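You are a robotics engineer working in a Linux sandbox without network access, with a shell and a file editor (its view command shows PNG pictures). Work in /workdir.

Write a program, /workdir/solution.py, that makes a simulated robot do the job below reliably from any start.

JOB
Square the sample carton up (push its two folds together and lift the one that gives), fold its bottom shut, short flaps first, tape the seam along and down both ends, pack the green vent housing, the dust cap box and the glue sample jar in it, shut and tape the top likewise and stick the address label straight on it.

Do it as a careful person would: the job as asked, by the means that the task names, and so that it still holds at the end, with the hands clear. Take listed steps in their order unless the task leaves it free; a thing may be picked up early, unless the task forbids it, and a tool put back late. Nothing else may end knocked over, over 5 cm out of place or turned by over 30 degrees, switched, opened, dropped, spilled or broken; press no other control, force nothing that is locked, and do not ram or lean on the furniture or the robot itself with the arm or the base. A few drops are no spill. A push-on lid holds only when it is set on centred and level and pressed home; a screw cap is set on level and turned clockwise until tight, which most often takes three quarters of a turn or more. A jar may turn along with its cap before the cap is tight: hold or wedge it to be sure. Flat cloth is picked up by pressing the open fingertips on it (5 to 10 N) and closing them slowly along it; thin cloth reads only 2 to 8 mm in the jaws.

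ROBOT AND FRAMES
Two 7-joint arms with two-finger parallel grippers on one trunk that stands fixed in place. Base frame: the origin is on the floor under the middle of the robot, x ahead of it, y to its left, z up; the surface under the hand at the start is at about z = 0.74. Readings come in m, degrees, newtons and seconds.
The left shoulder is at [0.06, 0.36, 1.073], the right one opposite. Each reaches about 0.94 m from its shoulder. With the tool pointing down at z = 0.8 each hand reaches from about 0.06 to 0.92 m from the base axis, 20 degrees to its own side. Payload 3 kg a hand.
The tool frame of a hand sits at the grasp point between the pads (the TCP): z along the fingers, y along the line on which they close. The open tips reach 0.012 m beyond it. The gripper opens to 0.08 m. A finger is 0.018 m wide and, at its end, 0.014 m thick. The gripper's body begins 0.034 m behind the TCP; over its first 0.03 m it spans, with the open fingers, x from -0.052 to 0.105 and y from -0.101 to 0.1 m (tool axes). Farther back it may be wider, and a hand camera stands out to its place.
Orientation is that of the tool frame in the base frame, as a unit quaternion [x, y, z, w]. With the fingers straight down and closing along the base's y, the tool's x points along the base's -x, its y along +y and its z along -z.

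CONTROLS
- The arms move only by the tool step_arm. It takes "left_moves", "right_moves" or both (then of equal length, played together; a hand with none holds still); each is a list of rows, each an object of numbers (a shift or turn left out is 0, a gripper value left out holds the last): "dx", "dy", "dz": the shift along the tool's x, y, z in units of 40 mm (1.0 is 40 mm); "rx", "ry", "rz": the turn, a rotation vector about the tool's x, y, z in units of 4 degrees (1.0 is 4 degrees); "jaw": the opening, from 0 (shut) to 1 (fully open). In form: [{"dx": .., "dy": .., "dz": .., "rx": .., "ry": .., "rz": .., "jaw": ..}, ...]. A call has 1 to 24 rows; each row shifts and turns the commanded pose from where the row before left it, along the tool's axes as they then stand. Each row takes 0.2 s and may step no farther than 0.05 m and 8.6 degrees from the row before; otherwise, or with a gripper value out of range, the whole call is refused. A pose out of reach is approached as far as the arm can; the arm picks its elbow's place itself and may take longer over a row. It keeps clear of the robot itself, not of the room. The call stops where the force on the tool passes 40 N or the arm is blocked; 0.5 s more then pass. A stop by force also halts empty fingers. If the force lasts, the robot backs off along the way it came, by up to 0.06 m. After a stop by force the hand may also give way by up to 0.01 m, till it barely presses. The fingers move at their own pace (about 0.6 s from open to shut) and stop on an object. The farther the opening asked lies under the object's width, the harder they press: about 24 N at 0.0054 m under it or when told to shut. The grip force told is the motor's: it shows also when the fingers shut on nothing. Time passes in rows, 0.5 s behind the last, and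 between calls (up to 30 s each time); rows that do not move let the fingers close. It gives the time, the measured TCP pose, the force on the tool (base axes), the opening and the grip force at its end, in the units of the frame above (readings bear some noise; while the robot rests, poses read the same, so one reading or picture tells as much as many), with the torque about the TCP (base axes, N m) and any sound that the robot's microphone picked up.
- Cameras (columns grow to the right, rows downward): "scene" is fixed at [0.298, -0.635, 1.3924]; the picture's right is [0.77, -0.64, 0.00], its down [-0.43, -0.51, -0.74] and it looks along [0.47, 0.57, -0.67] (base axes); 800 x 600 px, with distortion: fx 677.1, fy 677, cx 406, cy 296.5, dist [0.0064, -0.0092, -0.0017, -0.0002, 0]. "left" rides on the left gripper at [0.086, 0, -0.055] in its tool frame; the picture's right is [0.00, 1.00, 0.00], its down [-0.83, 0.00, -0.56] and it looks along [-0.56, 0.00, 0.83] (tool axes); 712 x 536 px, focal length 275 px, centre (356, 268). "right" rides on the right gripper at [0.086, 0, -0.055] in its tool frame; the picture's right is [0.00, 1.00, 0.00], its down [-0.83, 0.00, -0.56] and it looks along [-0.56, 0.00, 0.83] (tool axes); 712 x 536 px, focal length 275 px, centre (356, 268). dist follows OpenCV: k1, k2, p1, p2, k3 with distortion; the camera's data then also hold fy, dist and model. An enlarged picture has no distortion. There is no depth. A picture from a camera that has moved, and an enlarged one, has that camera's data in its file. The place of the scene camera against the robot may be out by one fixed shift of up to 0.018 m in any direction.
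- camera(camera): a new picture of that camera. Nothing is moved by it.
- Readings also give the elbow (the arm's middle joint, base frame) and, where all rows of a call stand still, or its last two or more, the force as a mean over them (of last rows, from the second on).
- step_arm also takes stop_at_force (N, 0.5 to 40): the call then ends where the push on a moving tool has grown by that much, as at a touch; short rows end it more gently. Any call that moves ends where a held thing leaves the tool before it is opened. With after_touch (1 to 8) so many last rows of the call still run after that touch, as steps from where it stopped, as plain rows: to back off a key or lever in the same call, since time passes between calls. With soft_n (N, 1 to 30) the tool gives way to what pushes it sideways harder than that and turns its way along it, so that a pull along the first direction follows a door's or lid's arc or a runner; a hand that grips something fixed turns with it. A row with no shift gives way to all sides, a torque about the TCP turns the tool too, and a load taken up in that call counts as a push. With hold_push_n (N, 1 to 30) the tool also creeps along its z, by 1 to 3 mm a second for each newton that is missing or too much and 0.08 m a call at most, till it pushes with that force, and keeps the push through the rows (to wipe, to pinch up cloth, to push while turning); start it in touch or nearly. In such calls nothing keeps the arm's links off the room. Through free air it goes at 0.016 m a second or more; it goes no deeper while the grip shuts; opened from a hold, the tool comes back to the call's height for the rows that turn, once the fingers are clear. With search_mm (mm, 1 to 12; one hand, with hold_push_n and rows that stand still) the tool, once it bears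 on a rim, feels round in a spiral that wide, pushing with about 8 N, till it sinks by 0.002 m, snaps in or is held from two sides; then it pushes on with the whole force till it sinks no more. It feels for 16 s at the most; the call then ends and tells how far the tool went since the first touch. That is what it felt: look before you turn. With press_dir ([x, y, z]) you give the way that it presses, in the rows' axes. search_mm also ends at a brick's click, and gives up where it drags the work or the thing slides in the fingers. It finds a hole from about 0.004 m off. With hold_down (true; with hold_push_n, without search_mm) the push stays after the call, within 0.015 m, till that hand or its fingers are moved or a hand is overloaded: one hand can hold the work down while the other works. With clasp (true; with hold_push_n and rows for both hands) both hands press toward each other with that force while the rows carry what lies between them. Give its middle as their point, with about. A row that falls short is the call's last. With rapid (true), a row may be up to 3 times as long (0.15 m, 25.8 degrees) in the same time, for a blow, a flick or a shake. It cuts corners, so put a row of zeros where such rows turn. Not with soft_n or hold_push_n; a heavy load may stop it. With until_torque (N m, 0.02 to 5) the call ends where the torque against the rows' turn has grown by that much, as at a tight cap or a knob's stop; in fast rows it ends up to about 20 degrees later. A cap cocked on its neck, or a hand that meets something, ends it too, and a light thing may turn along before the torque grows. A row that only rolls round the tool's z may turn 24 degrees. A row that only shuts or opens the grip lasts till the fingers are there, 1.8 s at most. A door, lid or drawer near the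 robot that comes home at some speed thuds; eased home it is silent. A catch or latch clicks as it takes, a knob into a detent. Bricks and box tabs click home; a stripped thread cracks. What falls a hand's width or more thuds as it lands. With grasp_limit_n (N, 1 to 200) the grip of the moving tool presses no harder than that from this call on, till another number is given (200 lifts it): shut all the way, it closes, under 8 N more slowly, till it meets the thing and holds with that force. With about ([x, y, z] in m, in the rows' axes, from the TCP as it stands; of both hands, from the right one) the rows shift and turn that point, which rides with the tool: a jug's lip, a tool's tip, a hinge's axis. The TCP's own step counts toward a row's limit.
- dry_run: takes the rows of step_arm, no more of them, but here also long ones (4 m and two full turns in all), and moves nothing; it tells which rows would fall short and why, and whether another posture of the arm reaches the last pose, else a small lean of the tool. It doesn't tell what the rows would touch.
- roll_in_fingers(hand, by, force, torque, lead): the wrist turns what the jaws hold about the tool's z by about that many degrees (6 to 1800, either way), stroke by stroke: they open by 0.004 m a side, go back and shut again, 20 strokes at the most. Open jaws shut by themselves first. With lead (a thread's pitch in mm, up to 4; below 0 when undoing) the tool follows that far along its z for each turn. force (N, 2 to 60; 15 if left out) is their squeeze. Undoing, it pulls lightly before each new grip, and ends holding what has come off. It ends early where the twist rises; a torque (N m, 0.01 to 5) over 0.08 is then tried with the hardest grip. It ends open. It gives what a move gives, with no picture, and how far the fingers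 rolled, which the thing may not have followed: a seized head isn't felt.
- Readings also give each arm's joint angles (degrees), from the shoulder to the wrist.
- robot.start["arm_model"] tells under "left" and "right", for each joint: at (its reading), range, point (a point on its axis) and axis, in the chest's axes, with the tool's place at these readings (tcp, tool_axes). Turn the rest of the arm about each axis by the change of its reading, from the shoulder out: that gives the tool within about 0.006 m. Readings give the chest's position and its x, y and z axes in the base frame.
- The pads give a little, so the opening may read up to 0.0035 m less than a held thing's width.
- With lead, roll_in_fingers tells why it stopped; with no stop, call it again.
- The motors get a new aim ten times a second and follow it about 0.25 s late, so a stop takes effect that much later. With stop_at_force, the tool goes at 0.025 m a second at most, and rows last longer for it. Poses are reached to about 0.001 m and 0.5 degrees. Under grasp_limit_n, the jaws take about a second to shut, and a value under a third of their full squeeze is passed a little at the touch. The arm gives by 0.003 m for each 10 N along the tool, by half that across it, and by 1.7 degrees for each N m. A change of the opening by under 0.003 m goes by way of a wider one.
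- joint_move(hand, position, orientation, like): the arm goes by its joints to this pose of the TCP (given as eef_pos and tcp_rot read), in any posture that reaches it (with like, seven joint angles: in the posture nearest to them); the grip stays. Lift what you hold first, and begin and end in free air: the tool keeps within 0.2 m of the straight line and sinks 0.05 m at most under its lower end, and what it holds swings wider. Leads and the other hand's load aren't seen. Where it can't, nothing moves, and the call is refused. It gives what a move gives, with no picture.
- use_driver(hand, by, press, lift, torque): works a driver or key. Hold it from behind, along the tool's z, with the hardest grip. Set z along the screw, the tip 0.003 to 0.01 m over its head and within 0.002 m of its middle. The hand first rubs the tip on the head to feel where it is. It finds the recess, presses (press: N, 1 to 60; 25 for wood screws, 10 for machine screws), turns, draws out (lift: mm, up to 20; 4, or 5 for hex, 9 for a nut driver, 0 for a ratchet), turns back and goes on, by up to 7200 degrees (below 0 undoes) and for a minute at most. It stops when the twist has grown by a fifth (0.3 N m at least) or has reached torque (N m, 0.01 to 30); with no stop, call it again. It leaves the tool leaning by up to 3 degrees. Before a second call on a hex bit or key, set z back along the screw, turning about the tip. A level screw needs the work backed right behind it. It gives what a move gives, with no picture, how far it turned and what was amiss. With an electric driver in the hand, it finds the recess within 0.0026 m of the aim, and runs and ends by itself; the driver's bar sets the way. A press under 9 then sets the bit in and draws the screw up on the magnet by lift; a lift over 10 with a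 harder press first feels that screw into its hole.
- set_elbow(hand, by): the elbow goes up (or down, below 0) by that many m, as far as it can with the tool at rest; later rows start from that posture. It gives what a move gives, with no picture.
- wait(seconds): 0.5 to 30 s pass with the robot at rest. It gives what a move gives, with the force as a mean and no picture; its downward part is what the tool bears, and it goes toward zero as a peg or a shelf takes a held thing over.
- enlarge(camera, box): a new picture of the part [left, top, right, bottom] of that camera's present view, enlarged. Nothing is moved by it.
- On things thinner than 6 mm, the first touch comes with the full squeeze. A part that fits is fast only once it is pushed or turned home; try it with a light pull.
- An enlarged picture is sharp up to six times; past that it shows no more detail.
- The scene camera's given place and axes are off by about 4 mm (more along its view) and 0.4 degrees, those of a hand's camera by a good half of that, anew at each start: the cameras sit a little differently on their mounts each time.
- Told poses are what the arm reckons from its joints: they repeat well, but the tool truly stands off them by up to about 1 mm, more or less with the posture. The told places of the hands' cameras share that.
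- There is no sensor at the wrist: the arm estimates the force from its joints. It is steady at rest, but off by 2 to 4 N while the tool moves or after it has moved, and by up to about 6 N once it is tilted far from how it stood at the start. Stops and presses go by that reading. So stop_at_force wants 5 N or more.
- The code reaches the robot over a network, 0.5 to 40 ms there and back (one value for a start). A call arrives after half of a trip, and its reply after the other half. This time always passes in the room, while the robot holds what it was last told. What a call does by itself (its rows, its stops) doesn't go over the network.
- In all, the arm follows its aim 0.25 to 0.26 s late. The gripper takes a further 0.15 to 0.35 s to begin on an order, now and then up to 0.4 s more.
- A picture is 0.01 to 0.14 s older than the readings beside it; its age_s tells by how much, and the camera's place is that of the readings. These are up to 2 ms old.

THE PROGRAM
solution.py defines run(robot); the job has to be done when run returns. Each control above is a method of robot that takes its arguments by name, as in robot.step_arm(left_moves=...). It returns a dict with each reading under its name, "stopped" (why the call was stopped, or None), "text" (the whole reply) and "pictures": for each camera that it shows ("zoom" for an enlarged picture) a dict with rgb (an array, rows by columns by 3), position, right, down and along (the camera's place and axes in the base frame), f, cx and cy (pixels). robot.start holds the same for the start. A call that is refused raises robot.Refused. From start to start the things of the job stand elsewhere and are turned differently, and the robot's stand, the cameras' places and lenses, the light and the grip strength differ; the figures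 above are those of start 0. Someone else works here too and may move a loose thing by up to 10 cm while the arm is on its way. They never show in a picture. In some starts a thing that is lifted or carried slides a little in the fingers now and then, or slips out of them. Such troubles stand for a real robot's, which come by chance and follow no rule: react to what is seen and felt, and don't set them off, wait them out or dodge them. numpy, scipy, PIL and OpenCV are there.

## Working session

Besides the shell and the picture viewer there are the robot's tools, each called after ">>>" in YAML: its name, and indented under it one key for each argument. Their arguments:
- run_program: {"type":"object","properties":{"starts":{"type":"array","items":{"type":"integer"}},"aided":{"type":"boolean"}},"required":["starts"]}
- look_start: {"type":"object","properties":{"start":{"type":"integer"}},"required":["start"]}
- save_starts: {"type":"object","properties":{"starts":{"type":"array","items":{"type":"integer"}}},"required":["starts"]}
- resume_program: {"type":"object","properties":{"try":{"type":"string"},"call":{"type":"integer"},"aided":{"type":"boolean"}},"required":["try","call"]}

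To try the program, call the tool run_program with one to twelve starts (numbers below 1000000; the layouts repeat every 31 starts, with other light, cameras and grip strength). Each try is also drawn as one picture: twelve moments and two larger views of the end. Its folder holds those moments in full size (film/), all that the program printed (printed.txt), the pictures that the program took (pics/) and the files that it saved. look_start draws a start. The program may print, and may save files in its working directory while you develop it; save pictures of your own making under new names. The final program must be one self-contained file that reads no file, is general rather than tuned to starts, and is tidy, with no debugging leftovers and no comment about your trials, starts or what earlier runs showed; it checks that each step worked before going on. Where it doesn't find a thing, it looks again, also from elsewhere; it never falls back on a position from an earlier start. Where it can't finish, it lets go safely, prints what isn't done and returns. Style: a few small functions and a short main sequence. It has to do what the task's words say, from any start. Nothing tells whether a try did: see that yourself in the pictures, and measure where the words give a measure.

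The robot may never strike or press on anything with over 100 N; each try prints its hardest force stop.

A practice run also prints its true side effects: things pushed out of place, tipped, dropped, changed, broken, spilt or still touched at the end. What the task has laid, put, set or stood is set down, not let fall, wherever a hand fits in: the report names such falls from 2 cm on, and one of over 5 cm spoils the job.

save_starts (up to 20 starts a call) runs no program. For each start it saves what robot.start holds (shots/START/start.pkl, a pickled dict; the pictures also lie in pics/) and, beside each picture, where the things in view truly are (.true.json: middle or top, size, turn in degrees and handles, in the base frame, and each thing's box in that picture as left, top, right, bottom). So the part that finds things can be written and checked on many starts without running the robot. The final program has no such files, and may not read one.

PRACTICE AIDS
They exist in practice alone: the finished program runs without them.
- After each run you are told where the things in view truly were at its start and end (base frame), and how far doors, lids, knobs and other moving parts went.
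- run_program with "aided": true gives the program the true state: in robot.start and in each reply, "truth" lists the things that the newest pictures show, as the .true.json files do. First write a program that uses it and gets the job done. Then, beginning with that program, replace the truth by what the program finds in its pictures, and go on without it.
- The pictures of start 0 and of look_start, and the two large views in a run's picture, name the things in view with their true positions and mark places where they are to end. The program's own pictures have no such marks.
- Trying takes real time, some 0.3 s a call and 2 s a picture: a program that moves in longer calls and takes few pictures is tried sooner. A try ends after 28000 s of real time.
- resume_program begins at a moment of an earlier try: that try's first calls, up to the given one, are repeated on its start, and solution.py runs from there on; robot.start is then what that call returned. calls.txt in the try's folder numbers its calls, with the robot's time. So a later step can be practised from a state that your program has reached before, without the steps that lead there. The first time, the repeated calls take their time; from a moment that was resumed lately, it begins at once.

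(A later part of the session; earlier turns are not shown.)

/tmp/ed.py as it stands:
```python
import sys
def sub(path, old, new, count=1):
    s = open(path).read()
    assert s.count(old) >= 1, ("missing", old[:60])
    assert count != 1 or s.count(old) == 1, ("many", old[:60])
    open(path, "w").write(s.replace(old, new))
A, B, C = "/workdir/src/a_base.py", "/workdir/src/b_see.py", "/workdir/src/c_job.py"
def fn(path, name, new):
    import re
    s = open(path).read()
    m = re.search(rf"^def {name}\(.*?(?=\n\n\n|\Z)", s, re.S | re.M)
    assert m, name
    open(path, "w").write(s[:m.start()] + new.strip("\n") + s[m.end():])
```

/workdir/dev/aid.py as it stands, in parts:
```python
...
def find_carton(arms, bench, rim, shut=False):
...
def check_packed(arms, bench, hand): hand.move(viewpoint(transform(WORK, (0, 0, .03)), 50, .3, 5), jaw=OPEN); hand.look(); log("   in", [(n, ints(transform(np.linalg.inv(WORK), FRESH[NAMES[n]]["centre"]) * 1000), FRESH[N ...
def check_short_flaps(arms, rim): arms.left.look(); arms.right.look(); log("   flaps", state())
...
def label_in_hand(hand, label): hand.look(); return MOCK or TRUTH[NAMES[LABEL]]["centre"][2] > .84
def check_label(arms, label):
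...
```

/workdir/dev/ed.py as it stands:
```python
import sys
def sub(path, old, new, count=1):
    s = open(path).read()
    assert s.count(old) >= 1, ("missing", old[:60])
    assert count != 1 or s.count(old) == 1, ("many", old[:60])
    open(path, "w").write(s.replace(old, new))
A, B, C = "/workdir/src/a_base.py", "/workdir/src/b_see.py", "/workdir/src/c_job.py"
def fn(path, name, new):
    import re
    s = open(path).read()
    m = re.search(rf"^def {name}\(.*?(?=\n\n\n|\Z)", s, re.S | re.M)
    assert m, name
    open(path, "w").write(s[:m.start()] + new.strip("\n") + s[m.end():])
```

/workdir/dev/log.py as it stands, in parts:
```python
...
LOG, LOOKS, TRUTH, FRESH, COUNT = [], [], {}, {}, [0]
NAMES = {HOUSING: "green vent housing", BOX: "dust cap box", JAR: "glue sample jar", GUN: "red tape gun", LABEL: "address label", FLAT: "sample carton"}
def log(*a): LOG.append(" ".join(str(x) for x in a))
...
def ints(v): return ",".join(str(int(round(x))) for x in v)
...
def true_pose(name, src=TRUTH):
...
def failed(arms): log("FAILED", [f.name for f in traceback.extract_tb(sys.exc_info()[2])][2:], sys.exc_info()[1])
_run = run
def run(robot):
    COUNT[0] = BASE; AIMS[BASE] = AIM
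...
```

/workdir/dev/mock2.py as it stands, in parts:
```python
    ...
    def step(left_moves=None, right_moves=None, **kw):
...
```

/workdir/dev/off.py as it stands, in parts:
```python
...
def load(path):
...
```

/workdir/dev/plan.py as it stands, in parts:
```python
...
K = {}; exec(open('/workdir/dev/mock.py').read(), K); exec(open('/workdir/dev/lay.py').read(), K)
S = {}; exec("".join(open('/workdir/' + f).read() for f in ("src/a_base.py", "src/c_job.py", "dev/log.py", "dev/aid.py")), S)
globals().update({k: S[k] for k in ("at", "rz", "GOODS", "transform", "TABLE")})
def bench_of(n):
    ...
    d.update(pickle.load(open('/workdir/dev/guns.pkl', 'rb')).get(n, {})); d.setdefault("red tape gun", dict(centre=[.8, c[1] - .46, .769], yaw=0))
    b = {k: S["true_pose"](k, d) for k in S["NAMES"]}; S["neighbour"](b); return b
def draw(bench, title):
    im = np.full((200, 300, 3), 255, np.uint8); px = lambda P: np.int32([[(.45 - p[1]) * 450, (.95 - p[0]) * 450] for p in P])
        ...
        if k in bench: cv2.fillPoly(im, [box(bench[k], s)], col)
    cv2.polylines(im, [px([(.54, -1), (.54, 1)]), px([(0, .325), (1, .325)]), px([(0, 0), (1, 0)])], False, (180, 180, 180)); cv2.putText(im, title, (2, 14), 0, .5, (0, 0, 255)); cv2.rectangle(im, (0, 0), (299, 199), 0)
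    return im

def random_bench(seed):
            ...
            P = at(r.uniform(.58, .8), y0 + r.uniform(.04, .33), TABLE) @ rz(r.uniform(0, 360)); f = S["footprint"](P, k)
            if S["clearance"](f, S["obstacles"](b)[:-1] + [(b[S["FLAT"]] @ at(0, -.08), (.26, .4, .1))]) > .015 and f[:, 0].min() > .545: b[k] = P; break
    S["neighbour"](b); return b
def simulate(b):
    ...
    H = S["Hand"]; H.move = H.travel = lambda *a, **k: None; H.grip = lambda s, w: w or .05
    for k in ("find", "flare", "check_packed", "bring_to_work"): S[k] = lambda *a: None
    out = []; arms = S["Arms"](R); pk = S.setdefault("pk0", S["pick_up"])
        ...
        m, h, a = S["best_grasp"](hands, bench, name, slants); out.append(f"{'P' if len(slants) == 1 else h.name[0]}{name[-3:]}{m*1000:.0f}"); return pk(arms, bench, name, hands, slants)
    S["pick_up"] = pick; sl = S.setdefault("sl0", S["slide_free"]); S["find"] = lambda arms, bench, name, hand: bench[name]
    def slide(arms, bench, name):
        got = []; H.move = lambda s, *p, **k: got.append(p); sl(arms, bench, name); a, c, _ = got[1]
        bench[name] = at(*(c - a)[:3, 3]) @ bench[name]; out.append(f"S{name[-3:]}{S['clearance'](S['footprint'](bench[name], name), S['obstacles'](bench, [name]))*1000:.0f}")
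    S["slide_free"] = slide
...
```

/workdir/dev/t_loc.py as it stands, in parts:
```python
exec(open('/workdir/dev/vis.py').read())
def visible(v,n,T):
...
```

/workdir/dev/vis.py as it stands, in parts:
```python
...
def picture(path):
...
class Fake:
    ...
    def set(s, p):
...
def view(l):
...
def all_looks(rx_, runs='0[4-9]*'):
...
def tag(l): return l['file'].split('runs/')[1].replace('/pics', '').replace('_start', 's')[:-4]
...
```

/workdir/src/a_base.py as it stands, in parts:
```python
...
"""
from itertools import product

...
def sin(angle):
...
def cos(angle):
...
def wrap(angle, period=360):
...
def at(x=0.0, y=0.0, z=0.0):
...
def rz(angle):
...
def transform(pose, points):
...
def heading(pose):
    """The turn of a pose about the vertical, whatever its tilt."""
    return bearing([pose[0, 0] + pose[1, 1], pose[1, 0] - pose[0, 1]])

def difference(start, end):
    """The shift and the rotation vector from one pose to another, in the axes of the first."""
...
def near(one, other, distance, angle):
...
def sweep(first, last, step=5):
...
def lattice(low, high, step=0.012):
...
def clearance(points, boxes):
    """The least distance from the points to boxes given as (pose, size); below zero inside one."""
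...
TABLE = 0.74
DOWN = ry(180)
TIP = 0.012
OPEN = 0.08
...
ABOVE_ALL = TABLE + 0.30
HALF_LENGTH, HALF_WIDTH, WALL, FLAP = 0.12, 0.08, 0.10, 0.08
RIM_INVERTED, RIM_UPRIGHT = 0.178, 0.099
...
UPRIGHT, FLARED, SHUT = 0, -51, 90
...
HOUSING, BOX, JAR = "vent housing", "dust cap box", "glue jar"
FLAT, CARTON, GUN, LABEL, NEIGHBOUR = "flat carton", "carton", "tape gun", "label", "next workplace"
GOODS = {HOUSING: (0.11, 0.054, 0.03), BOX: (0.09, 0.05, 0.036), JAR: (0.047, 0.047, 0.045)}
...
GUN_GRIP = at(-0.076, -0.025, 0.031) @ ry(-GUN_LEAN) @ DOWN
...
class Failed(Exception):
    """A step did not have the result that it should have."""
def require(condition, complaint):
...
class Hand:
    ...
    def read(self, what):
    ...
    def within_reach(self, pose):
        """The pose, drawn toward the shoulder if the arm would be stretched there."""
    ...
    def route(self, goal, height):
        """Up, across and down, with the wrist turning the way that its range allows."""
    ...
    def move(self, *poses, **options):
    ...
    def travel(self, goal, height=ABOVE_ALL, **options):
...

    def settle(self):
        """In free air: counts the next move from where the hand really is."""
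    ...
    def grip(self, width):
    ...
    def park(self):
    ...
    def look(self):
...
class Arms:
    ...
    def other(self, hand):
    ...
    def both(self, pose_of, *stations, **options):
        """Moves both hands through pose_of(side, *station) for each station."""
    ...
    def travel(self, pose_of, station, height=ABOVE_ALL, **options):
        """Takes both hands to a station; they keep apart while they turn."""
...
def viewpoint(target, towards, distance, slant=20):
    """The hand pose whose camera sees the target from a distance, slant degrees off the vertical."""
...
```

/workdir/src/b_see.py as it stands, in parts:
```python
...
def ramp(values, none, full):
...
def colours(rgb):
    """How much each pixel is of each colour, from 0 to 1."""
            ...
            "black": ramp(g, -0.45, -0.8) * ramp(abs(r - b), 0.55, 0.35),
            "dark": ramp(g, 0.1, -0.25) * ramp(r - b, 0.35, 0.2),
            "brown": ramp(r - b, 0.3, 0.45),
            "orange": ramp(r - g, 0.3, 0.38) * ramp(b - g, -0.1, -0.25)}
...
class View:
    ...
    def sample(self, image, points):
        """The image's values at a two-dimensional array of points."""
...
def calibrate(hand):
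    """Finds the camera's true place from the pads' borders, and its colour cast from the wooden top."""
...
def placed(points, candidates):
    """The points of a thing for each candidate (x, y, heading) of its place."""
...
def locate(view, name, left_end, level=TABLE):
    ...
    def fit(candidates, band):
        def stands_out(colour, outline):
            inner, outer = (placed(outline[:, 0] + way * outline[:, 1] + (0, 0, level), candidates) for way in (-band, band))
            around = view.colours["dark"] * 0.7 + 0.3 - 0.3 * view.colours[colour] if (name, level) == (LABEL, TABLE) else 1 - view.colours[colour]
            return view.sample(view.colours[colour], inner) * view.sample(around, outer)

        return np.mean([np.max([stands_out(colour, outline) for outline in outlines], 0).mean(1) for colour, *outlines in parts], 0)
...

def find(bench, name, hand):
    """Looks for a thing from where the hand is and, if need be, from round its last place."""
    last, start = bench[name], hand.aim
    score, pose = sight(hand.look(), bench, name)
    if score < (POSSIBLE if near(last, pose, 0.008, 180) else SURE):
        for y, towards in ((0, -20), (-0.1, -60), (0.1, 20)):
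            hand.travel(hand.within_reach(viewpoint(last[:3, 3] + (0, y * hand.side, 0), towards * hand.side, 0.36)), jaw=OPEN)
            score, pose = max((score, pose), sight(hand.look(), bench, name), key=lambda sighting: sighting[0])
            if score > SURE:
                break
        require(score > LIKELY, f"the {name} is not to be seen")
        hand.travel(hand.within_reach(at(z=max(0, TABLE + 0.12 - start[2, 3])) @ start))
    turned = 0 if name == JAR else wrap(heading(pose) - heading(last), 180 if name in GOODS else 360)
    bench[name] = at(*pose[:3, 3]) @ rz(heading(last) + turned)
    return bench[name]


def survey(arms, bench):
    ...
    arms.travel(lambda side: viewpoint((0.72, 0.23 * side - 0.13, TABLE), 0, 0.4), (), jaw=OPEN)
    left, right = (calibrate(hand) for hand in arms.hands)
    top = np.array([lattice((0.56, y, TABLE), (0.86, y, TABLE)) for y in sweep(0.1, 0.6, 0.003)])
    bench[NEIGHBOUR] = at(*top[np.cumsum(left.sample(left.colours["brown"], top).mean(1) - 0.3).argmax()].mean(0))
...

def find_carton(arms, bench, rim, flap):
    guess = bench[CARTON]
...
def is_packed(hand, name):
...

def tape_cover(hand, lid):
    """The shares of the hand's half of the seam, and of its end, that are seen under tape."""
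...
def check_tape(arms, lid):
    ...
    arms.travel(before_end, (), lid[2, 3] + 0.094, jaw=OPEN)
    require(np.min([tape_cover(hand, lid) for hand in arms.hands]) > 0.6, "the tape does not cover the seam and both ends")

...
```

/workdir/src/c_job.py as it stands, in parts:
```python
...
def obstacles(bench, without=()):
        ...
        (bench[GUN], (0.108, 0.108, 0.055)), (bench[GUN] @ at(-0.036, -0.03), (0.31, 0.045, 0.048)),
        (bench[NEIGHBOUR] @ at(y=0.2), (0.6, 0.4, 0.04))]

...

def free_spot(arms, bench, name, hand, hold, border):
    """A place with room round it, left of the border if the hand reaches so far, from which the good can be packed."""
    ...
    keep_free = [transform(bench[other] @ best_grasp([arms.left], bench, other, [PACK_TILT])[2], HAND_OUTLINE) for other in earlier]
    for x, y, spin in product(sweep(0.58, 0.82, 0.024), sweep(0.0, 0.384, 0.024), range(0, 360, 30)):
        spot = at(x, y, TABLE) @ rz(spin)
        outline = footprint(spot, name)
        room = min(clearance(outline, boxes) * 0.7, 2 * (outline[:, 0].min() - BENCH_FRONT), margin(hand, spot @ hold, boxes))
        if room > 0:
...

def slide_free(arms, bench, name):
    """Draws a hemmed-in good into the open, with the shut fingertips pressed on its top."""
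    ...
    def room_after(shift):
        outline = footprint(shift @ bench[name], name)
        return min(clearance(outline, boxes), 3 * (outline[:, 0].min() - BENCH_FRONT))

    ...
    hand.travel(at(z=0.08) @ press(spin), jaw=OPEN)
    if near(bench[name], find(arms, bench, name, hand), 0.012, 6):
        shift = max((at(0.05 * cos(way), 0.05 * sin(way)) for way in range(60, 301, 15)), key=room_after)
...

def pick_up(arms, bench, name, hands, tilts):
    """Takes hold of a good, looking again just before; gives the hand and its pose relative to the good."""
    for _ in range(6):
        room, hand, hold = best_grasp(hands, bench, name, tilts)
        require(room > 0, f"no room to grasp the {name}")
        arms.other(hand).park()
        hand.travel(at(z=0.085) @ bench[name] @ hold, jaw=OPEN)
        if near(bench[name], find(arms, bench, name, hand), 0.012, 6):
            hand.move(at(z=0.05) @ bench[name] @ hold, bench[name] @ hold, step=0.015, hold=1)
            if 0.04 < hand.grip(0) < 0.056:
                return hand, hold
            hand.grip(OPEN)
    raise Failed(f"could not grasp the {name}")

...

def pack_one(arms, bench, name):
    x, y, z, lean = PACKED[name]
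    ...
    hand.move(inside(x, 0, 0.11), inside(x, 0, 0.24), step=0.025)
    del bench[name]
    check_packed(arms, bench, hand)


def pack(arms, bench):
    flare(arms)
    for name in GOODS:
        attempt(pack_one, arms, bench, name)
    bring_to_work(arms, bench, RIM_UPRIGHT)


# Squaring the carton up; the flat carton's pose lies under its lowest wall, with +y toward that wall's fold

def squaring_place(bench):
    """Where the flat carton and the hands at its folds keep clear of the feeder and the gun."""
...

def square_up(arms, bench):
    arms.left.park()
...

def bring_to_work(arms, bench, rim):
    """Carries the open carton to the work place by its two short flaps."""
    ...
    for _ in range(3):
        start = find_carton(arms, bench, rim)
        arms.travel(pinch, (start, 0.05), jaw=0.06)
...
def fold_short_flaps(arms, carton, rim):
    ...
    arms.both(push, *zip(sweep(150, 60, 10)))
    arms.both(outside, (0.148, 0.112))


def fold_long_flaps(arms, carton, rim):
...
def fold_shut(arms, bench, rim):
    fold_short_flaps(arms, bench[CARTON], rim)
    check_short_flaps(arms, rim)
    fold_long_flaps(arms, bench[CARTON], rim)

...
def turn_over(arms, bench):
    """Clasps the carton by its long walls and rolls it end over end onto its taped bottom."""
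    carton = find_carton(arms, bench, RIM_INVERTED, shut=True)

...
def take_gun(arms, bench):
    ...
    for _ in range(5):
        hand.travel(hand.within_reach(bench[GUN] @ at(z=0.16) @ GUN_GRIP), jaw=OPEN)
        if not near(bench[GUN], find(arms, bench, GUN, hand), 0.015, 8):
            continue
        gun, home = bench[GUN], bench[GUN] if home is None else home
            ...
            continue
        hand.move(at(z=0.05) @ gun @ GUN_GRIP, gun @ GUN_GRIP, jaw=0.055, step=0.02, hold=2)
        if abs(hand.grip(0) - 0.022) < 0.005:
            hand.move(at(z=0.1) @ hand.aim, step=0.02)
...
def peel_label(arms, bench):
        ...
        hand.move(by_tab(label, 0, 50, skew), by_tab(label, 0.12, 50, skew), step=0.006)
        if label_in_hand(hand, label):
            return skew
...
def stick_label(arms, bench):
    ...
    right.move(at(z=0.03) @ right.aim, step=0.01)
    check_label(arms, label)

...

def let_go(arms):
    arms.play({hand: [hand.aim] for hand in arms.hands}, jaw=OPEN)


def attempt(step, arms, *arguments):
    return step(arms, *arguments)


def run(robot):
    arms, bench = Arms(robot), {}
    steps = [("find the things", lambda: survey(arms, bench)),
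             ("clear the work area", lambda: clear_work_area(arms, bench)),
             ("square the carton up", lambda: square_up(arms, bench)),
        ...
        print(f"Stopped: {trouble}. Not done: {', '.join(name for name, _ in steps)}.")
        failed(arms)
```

```bash
cd /workdir && python3 - <<'E'
exec(open('/workdir/dev/ed.py').read())
# vision tidy
sub(B,'''            inner, outer = (placed(outline[:, 0] + way * outline[:, 1] + (0, 0, level), candidates) for way in (-band, band))
            around = view.colours["dark"] * 0.7 + 0.3 - 0.3 * view.colours[colour] if (name, level) == (LABEL, TABLE) else 1 - view.colours[colour]
            return view.sample(view.colours[colour], inner) * view.sample(around, outer)
''','''            inner, outer = (view.sample(view.colours[colour], placed(outline[:, 0] + way * outline[:, 1] + (0, 0, level), candidates))
                            for way in (-band, band))
            return inner * (1 - outer)
''')
sub(B,'''            "dark": ramp(g, 0.1, -0.25) * ramp(r - b, 0.35, 0.2),\n''','')
fn(B,'tape_cover','''
def tape_cover(views, lid):
    """The shares of the seam and of the two ends that are seen under tape from these ends."""
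    def cover(view, points):
        return view.sample(view.colours["orange"], transform(lid, points)[None])

    seam = lattice((-0.016, 0.005 - HALF_LENGTH, 0), (0.016, HALF_LENGTH - 0.005, 0), 0.004)
    end = lattice((-0.016, HALF_LENGTH + 0.003, -0.035), (0.016, HALF_LENGTH + 0.003, -0.008), 0.004)
    left, right = views
    return np.maximum(cover(left, seam), cover(right, seam)).mean(), cover(left, end).mean(), cover(right, end * (1, -1, 1)).mean()
''')
sub(B,'np.min([tape_cover(hand, lid) for hand in arms.hands]) > 0.6','min(tape_cover([hand.look() for hand in arms.hands], lid)) > 0.7')
fn(B,'find','''
def find(bench, name, hand):
    """Looks for a thing from where the hand is and, if need be, from round its last place."""
    last, start = bench[name], hand.aim
    score, pose = sight(hand.look(), bench, name)
    if score < (POSSIBLE if near(last, pose, 0.008, 180) else SURE):
        for y, towards in ((0, -20), (-0.1, -60), (0.1, 20)):
            target, distance = (pose, 0.28) if score > POSSIBLE and not y else (at(y=y * hand.side) @ last, 0.36)
            hand.travel(hand.within_reach(viewpoint(target[:3, 3], towards * hand.side, distance)), TABLE + 0.24, jaw=OPEN)
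            score, pose = max((score, pose), sight(hand.look(), bench, name), key=lambda sighting: sighting[0])
            if score > SURE:
                break
        require(score > LIKELY, f"the {name} is not to be seen")
    turned = 0 if name == JAR else wrap(heading(pose) - heading(last), 180 if name in GOODS else 360)
    bench[name] = at(*pose[:3, 3]) @ rz(heading(last) + turned)
    return bench[name]
'''.replace('last, start = bench[name], hand.aim','last = bench[name]'))
s=open(C).read().replace('find(arms, bench,','find(bench,'); open(C,'w').write(s)
sub(C,'bench[NEIGHBOUR] @ at(y=0.2)','bench[NEIGHBOUR] @ at(y=0.295)')
sub(C,'''        room = min(clearance(outline, boxes) * 0.7, 2 * (outline[:, 0].min() - BENCH_FRONT), margin(hand, spot @ hold, boxes))''',
'''        room = min(clearance(outline, boxes) * 0.7, 2 * support(bench, outline), margin(hand, spot @ hold, boxes))''')
sub(C,'sweep(0.0, 0.384, 0.024)','sweep(0.0, min(0.384, bench[NEIGHBOUR][1, 3] - 0.028), 0.024)')
sub(C,'3 * (outline[:, 0].min() - BENCH_FRONT))','3 * support(bench, outline))')
sub(C,'''def free_spot(''','''def support(bench, outline):
    """How far a good is from tipping over an edge of the wooden top."""
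    return min(outline[:, 0].min() - BENCH_FRONT, bench[NEIGHBOUR][1, 3] - 0.018 - outline[:, 1].mean())


def free_spot(''')
fn(C,'slide_free','''
def approach(bench, name, hand, hold, rises=(0.085, 0.03)):
    """Comes down over a thing, looking at each rise; tells whether it has stayed where it was."""
    height = ABOVE_ALL
    for rise in rises:
        hand.travel(hand.within_reach(at(z=rise) @ bench[name] @ hold), height, jaw=OPEN)
        here, height = hand.aim, TABLE
        if not (near(bench[name], find(bench, name, hand), 0.012, 6) and near(here, hand.aim, 0.001, 1)):
            return False
    return True


def slide_free(arms, bench, name):
    """Draws a hemmed-in good into the open, with the shut fingertips pressed on its top."""
    def press(spin):
        return at(z=GOODS[name][2] + TIP - 0.003) @ rz(spin) @ DOWN

    def room_after(shift):
        outline = footprint(shift @ bench[name], name)
        return min(clearance(outline, boxes), 3 * support(bench, outline))

    boxes = obstacles(bench, [name])
    hand, spin = max(product(arms.hands, range(0, 360, 30)), key=lambda option: margin(option[0], bench[name] @ press(option[1]), boxes))
    arms.other(hand).park()
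    if approach(bench, name, hand, press(spin), [0.07]):
        top = bench[name] @ press(spin)
        shift = max((at(0.05 * cos(way), 0.05 * sin(way)) for way in range(60, 301, 15)), key=room_after)
        hand.move(at(z=0.02) @ top, jaw=0, hold=3)
        hand.move(top, shift @ top, at(z=0.01) @ shift @ top, step=0.005)
        hand.move(at(z=0.07) @ hand.aim, jaw=OPEN, hold=2)
        bench[name] = shift @ bench[name]
        find(bench, name, hand)
''')
fn(C,'pick_up','''
def pick_up(arms, bench, name, hands, tilts):
    """Takes hold of a good; gives the hand and its pose relative to the good."""
    for _ in range(6):
        room, hand, hold = best_grasp(hands, bench, name, tilts)
        require(room > 0, f"no room to grasp the {name}")
        arms.other(hand).park()
        if approach(bench, name, hand, hold) and hand.lower_to(bench[name] @ hold):
            if 0.04 < hand.grip(0) < 0.056:
                return hand, hold
            hand.grip(OPEN)
    raise Failed(f"could not grasp the {name}")
''')
sub(A,'''    def settle(self):''','''    def lower_to(self, pose):
        """Comes straight down to a pose; tells whether it got there without a touch."""
        above = at(z=(self.aim - pose)[2, 3] * 0.8) @ pose
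        return not self.move(above, pose, step=0.005, hold=1, stop_at_force=10) or near(self.aim, pose, 0.004, 3)

    def settle(self):''')
sub(C,'''    del bench[name]
    check_packed(arms, bench, hand)
''','')
sub(C,'def pack_one(','def put_in(')
fn(C,'pack','''
def pack(arms, bench):
    flare(arms)
    for name in GOODS:
        attempt(put_in, arms, bench, name, done=lambda: is_packed(arms.left, name))
        del bench[name]
    bring_to_work(arms, bench, RIM_UPRIGHT, FLARED)
''')
sub(C,'def bring_to_work(arms, bench, rim):','def bring_to_work(arms, bench, rim, flap=UPRIGHT):')
sub(C,'find_carton(arms, bench, rim)','find_carton(arms, bench, rim, flap)')
sub(C,'shut=True','SHUT',2)
fn(C,'square_up','''
def open_up(arms, bench):
    arms.left.park()
    drag_into_place(arms, bench)
    break_open(arms, bench[FLAT] @ AGAINST_STOP)
    overbend(arms, bench[FLAT] @ AGAINST_STOP)


def square_up(arms, bench):
    attempt(open_up, arms, bench)
    bench[CARTON] = upend(arms, bench[FLAT] @ AGAINST_STOP)
    attempt(bring_to_work, arms, bench, RIM_INVERTED)
''')
sub(C,'''def squaring_place(bench):''','''AGAINST_STOP = at(0, 0.007)


def squaring_place(bench):''')
sub(C,'''    arms.both(outside, (0.148, 0.112))
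''','''    arms.both(outside, (0.148, 0.112))
    require(all(short_flap_angle(hand, carton @ at(z=rim)) > 77 for hand in arms.hands), "the short flaps do not stay down")
''')
sub(C,'''    fold_short_flaps(arms, bench[CARTON], rim)
    check_short_flaps(arms, rim)
''','''    attempt(fold_short_flaps, arms, bench[CARTON], rim)
''')
sub(C,'''    bring_to_work(arms, bench, RIM_UPRIGHT''','''    attempt(bring_to_work, arms, bench, RIM_UPRIGHT''',2)
sub(C,'''        hand.travel(hand.within_reach(bench[GUN] @ at(z=0.16) @ GUN_GRIP), jaw=OPEN)
        if not near(bench[GUN], find(bench, GUN, hand), 0.015, 8):
''','''        if not approach(bench, GUN, hand, GUN_GRIP, (0.16, 0.05)):
''')
sub(C,'''        hand.move(at(z=0.05) @ gun @ GUN_GRIP, gun @ GUN_GRIP, jaw=0.055, step=0.02, hold=2)
        if abs(hand.grip(0) - 0.022) < 0.005:''','''        hand.move(at(z=0.035) @ gun @ GUN_GRIP, jaw=0.055, hold=1)
        if hand.lower_to(gun @ GUN_GRIP) and abs(hand.grip(0) - 0.022) < 0.005:''')
sub(C,'if label_in_hand(hand, label):','if not label_on_feeder(hand, label):')
sub(C,'check_label(arms, label)','check_label(right, label)')
fn(C,'let_go','''
def let_go(arms):
    """Sets down whatever a hand still holds, opens the fingers and lifts them clear."""
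    for hand in arms.hands:
        with suppress(Failed, arms.robot.Refused):
            if hand.read("gripper_force") > 8 and 0.012 < hand.read("opening") < 0.06:
                hand.move(at(z=TABLE + 0.02 - hand.aim[2, 3]) @ hand.aim, step=0.005, stop_at_force=8)
        with suppress(Failed, arms.robot.Refused):
            hand.grip(min(OPEN, hand.read("opening") + 0.02))
        with suppress(Failed, arms.robot.Refused):
            hand.move(*hand.route(hand.aim, ABOVE_ALL)[:1], step=0.02)
''')
fn(C,'attempt','''
def attempt(step, arms, *arguments, done=None):
    """Does a step, and again if it fails; done, if given, has the last word on whether it has worked."""
    for _ in range(3):
        try:
            step(arms, *arguments)
            worked = True
        except Failed as trouble:
            print(f"Trouble: {trouble}.")
            let_go(arms)
            worked = False
        if done() if done else worked:
            return
    raise Failed(f"{step.__name__.replace('_', ' ')} does not work")
''')
sub(C,'''        failed(arms)''','''        failed(arms)
        let_go(arms)''')
sub(A,'from itertools','from contextlib import suppress\nfrom itertools')
sub('/workdir/dev/log.py','_run = run\n','''if "sight" in globals():
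    _sight0, _fe0, _sf0, _tc0, _lg0 = sight, fit_edges, short_flap_angle, tape_cover, let_go
    def sight(view, bench, name):
        s, p = _sight0(view, bench, name); e = ""
        if NAMES[name] in FRESH: T = true_pose(name, FRESH); e = f"err {ints(difference(T, p)[0][:2] * 1000)},{wrap(heading(p) - heading(T), 180):.0f}"
        log(f"   see {name} {s:.2f} at {ints(p[:2, 3] * 1000)},{heading(p):.0f} {e}"); return s, p
    def fit_edges(views, edges, guess, spans):
        s, p = _fe0(views, edges, guess, spans)
        if len(views) > 1: log(f"   see carton {s:.2f} off {ints(difference(guess, p)[0][:2] * 1000)},{difference(guess, p)[1][2]:.1f}")
        return s, p
    def short_flap_angle(*a): v = _sf0(*a); log("   see flap", v); return v
    def tape_cover(*a): v = _tc0(*a); log("   see tape", ints(np.array(v) * 100)); return v
    def let_go(arms): log("   TROUBLE", sys.exc_info()[1]); _lg0(arms)
_run = run
''')
sub('/workdir/dev/plan.py','("src/a_base.py", "src/c_job.py", "dev/log.py", "dev/aid.py")','("src/a_base.py", "src/c_job.py", "dev/log.py")')
sub('/workdir/dev/plan.py','''S["neighbour"](b); return b
def draw''','''b[S["NEIGHBOUR"]] = at(.71, EDGE[n], TABLE); return b
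EDGE = pickle.load(open('/workdir/dev/edges.pkl', 'rb'))
def draw''')
sub('/workdir/dev/plan.py','''    S["neighbour"](b); return b''','    return b')
sub('/workdir/dev/plan.py','''and f[:, 0].min() > .545''','''and f[:, 0].min() > .545 and f[:, 1].max() < b[S["NEIGHBOUR"]][1, 3] - .01''')
sub('/workdir/dev/plan.py','''("find", "flare", "check_packed", "bring_to_work"): S[k] = lambda *a: None''','''("approach", "flare", "is_packed", "bring_to_work", "let_go", "print"): S[k] = H.lower_to = lambda *a: True''')
sub('/workdir/dev/plan.py','lambda arms, bench, name, hand: bench[name]','lambda bench, name, hand: bench[name]')
sub('/workdir/dev/plan.py','''bench[name] = at(*(c - a)[:3, 3]) @ bench[name]; ''','')
sub('/workdir/dev/plan.py','(0, .325), (1, .325)','(0, bench[S["NEIGHBOUR"]][1, 3]), (1, bench[S["NEIGHBOUR"]][1, 3])')
E
cat dev/lay.py; cat > /tmp/a.py <<'E'
exec(open('/workdir/dev/vis.py').read())
top = np.array([lattice((0.56, y, TABLE), (0.86, y, TABLE)) for y in sweep(0.1, 0.6, 0.003)]); E={}
edge=lambda v: round(float(top[np.cumsum(v.sample(v.colours["brown"], top).mean(1) - 0.3).argmax()].mean(0)[1]),3)
for n in range(31):
    h=Fake().set(picture(glob.glob(f'/workdir/shots/{n}/pics/*left.png')[0])); E[n]=edge(h.look())
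print(E); pickle.dump(E,open('/workdir/dev/edges.pkl','wb'))
print([(int(tag(l)[4:6])-31,edge(view(l))) for l in all_looks('survey left','047*')[::2]])
E
python3 /tmp/a.py
```

```text
import json, glob
def layout(n):
    d = {}
    for f in glob.glob(f'/workdir/shots/{n}/pics/*.true.json'):
        j = json.load(open(f))
        for t in (j if isinstance(j, list) else j['things']): d[t['name']] = t
    return d
def flat(d):
    import numpy as np
    if 'sample carton' in d: return d['sample carton']['centre'], d['sample carton']['yaw']
    i = d['sample carton inside']; a = np.radians(i['yaw'] + 90)
    return [i['top'][0] + .0445 * np.cos(a), i['top'][1] + .0445 * np.sin(a), .742], i['yaw']
{0: 0.426, 1: 0.334, 2: 0.328, 3: 0.331, 4: 0.331, 5: 0.378, 6: 0.328, 7: 0.378, 8: 0.328, 9: 0.375, 10: 0.384, 11: 0.232, 12: 0.28, 13: 0.232, 14: 0.435, 15: 0.331, 16: 0.232, 17: 0.328, 18: 0.331, 19: 0.28, 20: 0.331, 21: 0.381, 22: 0.378, 23: 0.322, 24: 0.328, 25: 0.328, 26: 0.277, 27: 0.426, 28: 0.432, 29: 0.331, 30: 0.328}
[(0, 0.429), (1, 0.331), (2, 0.328), (3, 0.328), (4, 0.331), (5, 0.381), (6, 0.331), (7, 0.381), (8, 0.328), (9, 0.378), (10, 0.375), (11, 0.229)]
```

```bash
cd /workdir && time python3 dev/plan.py "list(range(31))" 2>&1 | cut -c1-200
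```

```text
0 ling20 ljar20 | Ping20 Pbox20 Pjar20
1 ling20 ljar20 | Ping20 Pbox20 Pjar20
2 ling15 ljar20 | Ping20 Pbox20 Pjar20
3 ling20 | Ping20 Pbox12 Pjar20
4 ljar20 | Ping20 Pbox11 Pjar20
5 lbox20 ljar20 | Ping20 Pbox20 Pjar20
6 lbox20 | Ping20 Pbox20 Pjar20
7 lbox20 ling19 ljar20 | Ping20 Pbox20 Pjar20
8 ling20 ljar18 | Ping15 Pbox19 Pjar20
9 ljar20 | Ping20 Pbox20 Pjar20
10 ljar19 ling20 | Ping20 Pbox19 Pjar20
11 ljar20 lbox19 ling14 | Ping13 Pbox20 Pjar20
12 ling20 lbox20 | Ping20 Pbox20 Pjar19
13 ling20 ljar20 lbox8 | Ping20 Pbox20 Pjar20
14 ling20 | Ping20 Sbox52 lbox19 Pbox20 Pjar20
15 ling20 lbox20 | Ping19 Pbox20 Pjar20
16 lbox20 ling15 ljar20 | Ping20 Pbox20 Pjar20
17 ling20 rjar10 | Ping20 Pbox20 Pjar20
18 ljar20 ling20 | Ping20 Pbox20 Pjar20
19 ling20 ljar20 Sbox84 lbox10 | Ping20 Pbox20 Pjar20
20 ljar20 Sing91 ling17 | Ping20 Pbox18 Pjar20
21 ling20 ljar20 | Ping20 Sbox76 Sbox119 lbox16 Pbox20 Pjar20
22 ljar19 ling20 | Ping20 Sbox92 lbox16 Pbox20 Pjar20
23 ling20 ljar20 | Ping18 Pbox20 Pjar20
24 ljar20 ling6 | Ping20 Pbox20 Pjar20
25 ling12 | Ping20 Pbox5 Pjar20
26 ling20 rbox20 | Ping18 Pbox20 Pjar17
27 ljar20 | Ping20 lbox17 Pbox20 Pjar20
28 ling20 ljar20 | Ping19 Sbox66 lbox20 Pbox19 Pjar20
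29 ling20 | Ping20 Pbox16 Pjar20
30 ling20 ljar20 | Ping20 Pbox20 Pjar20
moves 71 bad 0
real	0m54.760s
user	0m54.900s
sys	0m0.032s
```

```bash
cd /workdir; sed -i "s/\['99', 'aid'\]/['99', 'see']/" rs; ./mk see
```

```text
(no output)
```

>>> run_program:
  starts: [104]
  aided: true

```text
start 104: the program ran to its end; ended at 4 s after 3 calls; force stops 0; side effects: none; picture: runs/071_start104/film.png
truly, at the start (base frame, m): sample carton middle [0.73, -0.29, 0.742], turned -90.0 degrees; green vent housing middle [0.737, -0.111, 0.755], turned 19.0 degrees; sample carton inside top [0.685, -0.29, 0.823], turned -90.0 degrees; dust cap box middle [0.759, 0.005, 0.758], turned -79.0 degrees; glue sample jar middle [0.621, 0.072, 0.762], turned -156.0 degrees; address label middle [0.86, -0.04, 0.815], turned -90.0 degrees; sample carton back bottom flap middle [0.639, -0.45, 0.751], turned to 0.0 degrees (shut 90.0, open 0.0); sample carton right bottom flap middle [0.643, -0.49, 0.745], turned to -0.0 degrees (shut 90.0, open 0.0); sample carton front bottom flap middle [0.639, -0.29, 0.742], turned to 0.0 degrees (shut 90.0, open 0.0); sample carton left bottom flap middle [0.643, -0.25, 0.748], turned to 0.0 degrees (shut 90.0, open 0.0); sample carton back wall middle [0.73, -0.45, 0.751], turned to 178.0 degrees (shut 90.0, open 0.0); sample carton left wall middle [0.73, -0.25, 0.748], turned to 2.0 degrees (shut 90.0, open 0.0); sample carton back top flap middle [0.821, -0.45, 0.751], turned to 0.0 degrees (shut 90.0, open 0.0); sample carton front top flap middle [0.821, -0.29, 0.742], turned to 0.0 degrees (shut 90.0, open 0.0); sample carton left top flap middle [0.817, -0.25, 0.748], turned to 0.0 degrees (shut 90.0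, open 0.0)
truly, at the end (base frame, m): sample carton middle [0.73, -0.29, 0.742], turned -90.0 degrees; green vent housing middle [0.737, -0.111, 0.755], turned 19.0 degrees; sample carton inside top [0.685, -0.29, 0.823], turned -90.0 degrees; dust cap box middle [0.759, 0.005, 0.758], turned -79.0 degrees; glue sample jar middle [0.621, 0.072, 0.762], turned -156.0 degrees; address label middle [0.86, -0.04, 0.815], turned -90.0 degrees; sample carton back bottom flap middle [0.639, -0.45, 0.751], turned to 0.0 degrees (shut 90.0, open 0.0); sample carton back wall middle [0.73, -0.45, 0.751], turned to 178.0 degrees (shut 90.0, open 0.0); sample carton front bottom flap middle [0.639, -0.29, 0.742], turned to 0.0 degrees (shut 90.0, open 0.0); sample carton left bottom flap middle [0.643, -0.25, 0.748], turned to 0.0 degrees (shut 90.0, open 0.0); sample carton left wall middle [0.73, -0.25, 0.748], turned to 2.0 degrees (shut 90.0, open 0.0); sample carton back top flap middle [0.821, -0.45, 0.751], turned to 0.0 degrees (shut 90.0, open 0.0); sample carton front top flap middle [0.821, -0.29, 0.742], turned to 0.0 degrees (shut 90.0, open 0.0); sample carton left top flap middle [0.817, -0.25, 0.748], turned to 0.0 degrees (shut 90.0, open 0.0); label feeder middle [0.886, -0.04, 0.777], turned -90.0 degrees
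truly, parts that move: sample carton back bottom flap turns from 90 (shut) to 0 (open) degrees: 0 at the start, 0 to 0 on the way, 0 at the end; sample carton right bottom flap turns from 90 (shut) to 0 (open) degrees: -0 at the start, -0 to -0 on the way, -0 at the end; sample carton front bottom flap turns from 90 (shut) to 0 (open) degrees: 0 at the start, 0 to 0 on the way, 0 at the end; sample carton left bottom flap turns from 90 (shut) to 0 (open) degrees: 0 at the start, 0 to 0 on the way, 0 at the end; sample carton back wall turns from 90 (shut) to 0 (open) degrees: 178 at the start, 178 to 178 on the way, 178 at the end; sample carton left wall turns from 90 (shut) to 0 (open) degrees: 2 at the start, 2 to 2 on the way, 2 at the end; sample carton back top flap turns from 90 (shut) to 0 (open) degrees: 0 at the start, 0 to 0 on the way, 0 at the end; sample carton front top flap turns from 90 (shut) to 0 (open) degrees: 0 at the start, 0 to 0 on the way, 0 at the end
CRASH
```

```bash
cd /workdir; ./tl '^==|see |TROUBLE|FAILED|CRASH|   !' | grep -v 'heard'
```

```text
== find the things (call 0)
CRASH Traceback (most recent call last):
```

```bash
cd /workdir && tail -8 runs/071*/log.txt | cut -c1-200; python3 - <<'E'
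exec(open('/workdir/dev/ed.py').read())
sub(B,'''    left, right = (calibrate(hand) for hand in arms.hands)
''','''    for hand in arms.hands:
        calibrate(hand)
    left, right = (hand.look() for hand in arms.hands)
''')
E
./mk see; python3 -m pyflakes solution.py 2>&1 | head -5
```

```text
  File "solution.py", line 1211, in <lambda>
    steps = [("find the things", lambda: survey(arms, bench)),
                                         ~~~~~~^^^^^^^^^^^^^
  File "solution.py", line 499, in survey
    bench[NEIGHBOUR] = at(*top[np.cumsum(left.sample(left.colours["brown"], top).mean(1) - 0.3).argmax()].mean(0))
                                         ^^^^^^^^^^^
AttributeError: 'NoneType' object has no attribute 'sample'
python3.13: No module named pyflakes
```

>>> run_program:
  starts: [104]
  aided: true

```text
start 104: the program ran to its end; ended at 744 s after 318 calls; force stops 0; side effects: none; picture: runs/072_start104/film.png
truly, at the start (base frame, m): sample carton middle [0.73, -0.29, 0.742], turned -90.0 degrees; green vent housing middle [0.737, -0.111, 0.755], turned 19.0 degrees; sample carton inside top [0.685, -0.29, 0.823], turned -90.0 degrees; dust cap box middle [0.759, 0.005, 0.758], turned -79.0 degrees; glue sample jar middle [0.621, 0.072, 0.762], turned -156.0 degrees; address label middle [0.86, -0.04, 0.815], turned -90.0 degrees; sample carton back bottom flap middle [0.639, -0.45, 0.751], turned to 0.0 degrees (shut 90.0, open 0.0); sample carton right bottom flap middle [0.643, -0.49, 0.745], turned to -0.0 degrees (shut 90.0, open 0.0); sample carton front bottom flap middle [0.639, -0.29, 0.742], turned to 0.0 degrees (shut 90.0, open 0.0); sample carton left bottom flap middle [0.643, -0.25, 0.748],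 turned to 0.0 degrees (shut 90.0, open 0.0); sample carton back wall middle [0.73, -0.45, 0.751], turned to 178.0 degrees (shut 90.0, open 0.0); sample carton left wall middle [0.73, -0.25, 0.748], turned to 2.0 degrees (shut 90.0, open 0.0); sample carton back top flap middle [0.821, -0.45, 0.751], turned to 0.0 degrees (shut 90.0, open 0.0); sample carton front top flap middle [0.821, -0.29, 0.742], turned to 0.0 degrees (shut 90.0, open 0.0); sample carton left top flap middle [0.817, -0.25, 0.748], turned to 0.0 degrees (shut 90.0, open 0.0)
truly, at the end (base frame, m): sample carton middle [0.615, -0.238, 0.792], turned 159.0 degrees; address label middle [0.636, -0.118, 0.845], turned -111.0 degrees; red tape gun middle [0.757, -0.716, 0.769], turned 10.0 degrees; sample carton front top flap middle [0.63, -0.2, 0.843], turned to 90.2 degrees (shut 90.0, open 0.0)
truly, parts that move: sample carton back bottom flap turns from 90 (shut) to 0 (open) degrees: 0 at the start, 0 to 90.3 on the way, 90 at the end; sample carton right bottom flap turns from 90 (shut) to 0 (open) degrees: -0 at the start, -7.9 to 147.4 on the way, 89.8 at the end; sample carton front bottom flap turns from 90 (shut) to 0 (open) degrees: 0 at the start, 0 to 90.3 on the way, 90 at the end; sample carton left bottom flap turns from 90 (shut) to 0 (open) degrees: 0 at the start, -7.6 to 148.2 on the way, 89.7 at the end; sample carton back wall turns from 90 (shut) to 0 (open) degrees: 178 at the start, 48.2 to 178 on the way, 90.4 at the end; sample carton left wall turns from 90 (shut) to 0 (open) degrees: 2 at the start, 2 to 131.8 on the way, 89.6 at the end; sample carton back top flap turns from 90 (shut) to 0 (open) degrees: 0 at the start, -87.4 to 90.3 on the way, 90.3 at the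 end; sample carton front top flap turns from 90 (shut) to 0 (open) degrees: 0 at the start, -87.8 to 90.3 on the way, 90.2 at the end
```

```bash
cd /workdir; ./tl '^==|see |TROUBLE|FAILED|CRASH|   !|Error' | grep -v 'heard'
```

```text
== find the things (call 0)
   see vent housing 0.98 at 740,-114,20 err 2,-4,0
   see dust cap box 0.99 at 761,3,-79 err 3,1,0
   see glue jar 0.97 at 622,70,-5 err -1,2,-29
   see label 0.83 at 862,-42,-0 err 2,-2,-0
   see label 0.88 at 862,-41,0 err 2,-1,0
   see flat carton 0.99 at 734,-291,0 err 4,-1,0
   see tape gun 0.94 at 788,-700,10 err 1,2,0
== clear the work area (call 7)
   see glue jar 1.00 at 621,71,-7 err 0,1,-32
   see glue jar 1.00 at 621,72,2 err 0,0,-22
   see glue jar 1.00 at 605,200,7 err 0,1,-22
   see dust cap box 0.98 at 758,5,-78 err 0,-1,1
   see dust cap box 0.97 at 758,5,-78 err 0,0,1
   see dust cap box 1.00 at 724,199,-30 err 1,0,0
   see vent housing 1.00 at 736,-112,20 err -1,0,1
   see vent housing 1.00 at 736,-111,19 err -1,0,0
   see vent housing 1.00 at 676,112,-0 err -1,0,-0
== square the carton up (call 44)
   see flat carton 0.94 at 730,-291,-0 err 0,-1,-0
   see flat carton 1.01 at 648,-220,-0 err -1,0,-0
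   see carton 0.92 off 2,1,-1.1
== fold the bottom (call 80)
   see flap 90.0
   see flap 90.0
== tape the bottom (call 94)
   see tape gun 0.85 at 790,-700,10 err 2,1,-0
   see tape gun 0.76 at 788,-701,9 err 0,1,-1
   see tape 100,100,100
== turn the carton over (call 139)
   see carton 0.68 off 1,1,0.8
   see carton 0.87 off -1,1,-0.6
== pack the goods (call 160)
   see vent housing 1.00 at 676,112,0 err -1,0,0
   see vent housing 0.91 at 676,112,0 err -1,0,0
   see dust cap box 1.00 at 724,200,-29 err 0,0,1
   see dust cap box 0.73 at 725,200,-29 err 1,0,1
   see glue jar 1.00 at 604,200,3 err 0,0,-26
   see glue jar 1.00 at 604,200,-13 err 0,0,-42
   see carton 0.77 off -2,2,0.2
== fold the top (call 228)
   see flap 86.0
   see flap 88.0
== tape the top (call 243)
   see tape gun 0.85 at 792,-699,9 err 1,1,0
   see tape gun 0.76 at 791,-699,10 err 0,1,1
   see tape 100,100,100
== stick the label on (call 288)
   see carton 0.73 off -1,-1,-0.6
   see label 0.92 at 862,-42,0 err 2,-2,0
```

```bash
cd /workdir && mkdir -p bak/072 && cp src/* bak/072/; python3 dev/mont.py v/m.jpg 3 480 $(python3 dev/pics.py 'check_tape|check_label' 072) $(python3 dev/pics.py 'is_packed' 072 | awk '{print $NF}'); ./tl '   !' | awk '{$1="";print}' | tr '\n' ';' | cut -c1-1500; nproc; uptime
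```

```text
 110 tape_far_end heard: rip; 111 tape_far_end heard: rip; 112 tape_top heard: rip; 113 tape_top heard: rip, rip; 117 tape_top heard: rip, rip, rip; 118 tape_top heard: rip, rip, rip; 119 tape_top heard: rip, rip; 123 tape_near_end heard: rip; 124 tape_near_end heard: rip; 128 tape_near_end heard: snap; 259 tape_far_end heard: rip; 260 tape_far_end heard: rip; 261 tape_top heard: rip; 262 tape_top heard: rip, rip; 266 tape_top heard: rip, rip, rip; 267 tape_top heard: rip, rip, rip; 268 tape_top heard: rip, rip; 272 tape_near_end heard: rip; 273 tape_near_end heard: rip; 277 tape_near_end heard: snap;
2
 23:53:36 up  9:48,  0 users,  load average: 0.06, 0.03, 0.07cp: -r not specified; omitting directory 'src/__pycache__'
```

View /workdir/v/m.jpg

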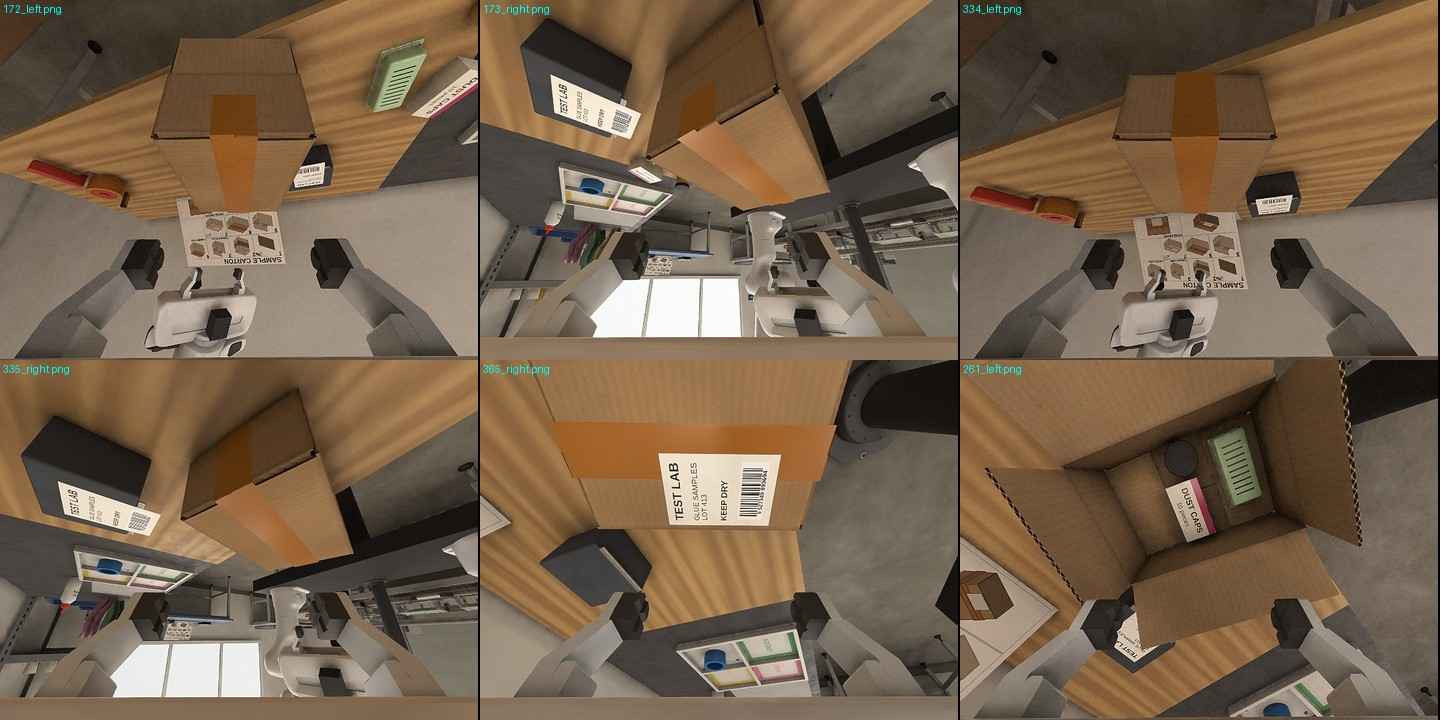

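```bash
cd /workdir && python3 - <<'E'
exec(open('/workdir/dev/ed.py').read())
fn(B,'find_carton','''
def find_carton(arms, bench, rim, flap):
    """Looks at the standing carton from both sides; it is sought near its last place first."""
    last, edges = bench[CARTON], carton_edges(rim, flap)
    for towards in (65, 80, 50):
        arms.travel(lambda side: viewpoint(transform(last, (0, 0, rim)), -towards * side, 0.38, 36), (), jaw=OPEN)
        views = [hand.look() for hand in arms.hands]
        score, pose = fit_edges(views, edges, last, (0.04, 0.04, 12))
        stayed = score > POSSIBLE and near(last, pose, 0.012, 4)
        if not stayed:
            score, pose = fit_edges(views, edges, last, (0.13, 0.13, 36))
        if stayed or score > 0.6:
            bench[CARTON] = pose
            return pose
    raise Failed("the carton is not to be seen standing as it should")
''')
E
cat > sm <<'E'
#!/usr/bin/env python3
# sm RUN : one-screen summary of each try of that run
import sys, glob, re
for D in sorted(glob.glob(f'/workdir/runs/{sys.argv[1]}*')):
    L = open(D + '/log.txt').read().split('\n') if glob.glob(D + '/log.txt') else []; n = ''; out = []; big = (0, '')
    for l in L:
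        if l.startswith('#'):
            n = l.split()[0]
            for f in re.findall(r' F(-?\d+),(-?\d+),(-?\d+)', l): big = max(big, (round(sum(int(x) ** 2 for x in f) ** .5), n + l.split()[2].split('<')[0]))
        m = re.match(r'   see (.*?) (\d\.\d\d) (.*)', l)
        if m:
            e = re.search(r'(?:err|off) (-?\d+),(-?\d+)', l)
            if float(m[2]) < .68 or e and max(abs(int(e[1])), abs(int(e[2]))) > 5: out.append(n + l[2:])
        elif re.search(r'TROUBLE|FAILED|CRASH|Error|see flap ([0-7]\d?|8[01])\.|see tape (?!100,100,100)', l) or l.startswith('   !') and not re.search(r'heard: (rip(, )?|snap)+$', l): out.append(n + ' ' + l.strip()[:170])
    print(D.split('/')[-1], 'calls', n, 'grip', re.findall(r' g (\d+)', '\n'.join(L))[:1], 'maxF', big, 'snaps', re.findall(r'! (\d+ \w+).*snap', '\n'.join(L)), open(D + '/printed.txt').read()[:300])
    for o in out[:14]: print('   ', o)
E
chmod +x sm; ./sm 072; ./mk see
```

```text
072_start104 calls #318 grip ['30'] maxF (25, '#116hold_down') snaps ['128 tape_near_end', '277 tape_near_end'] 
```

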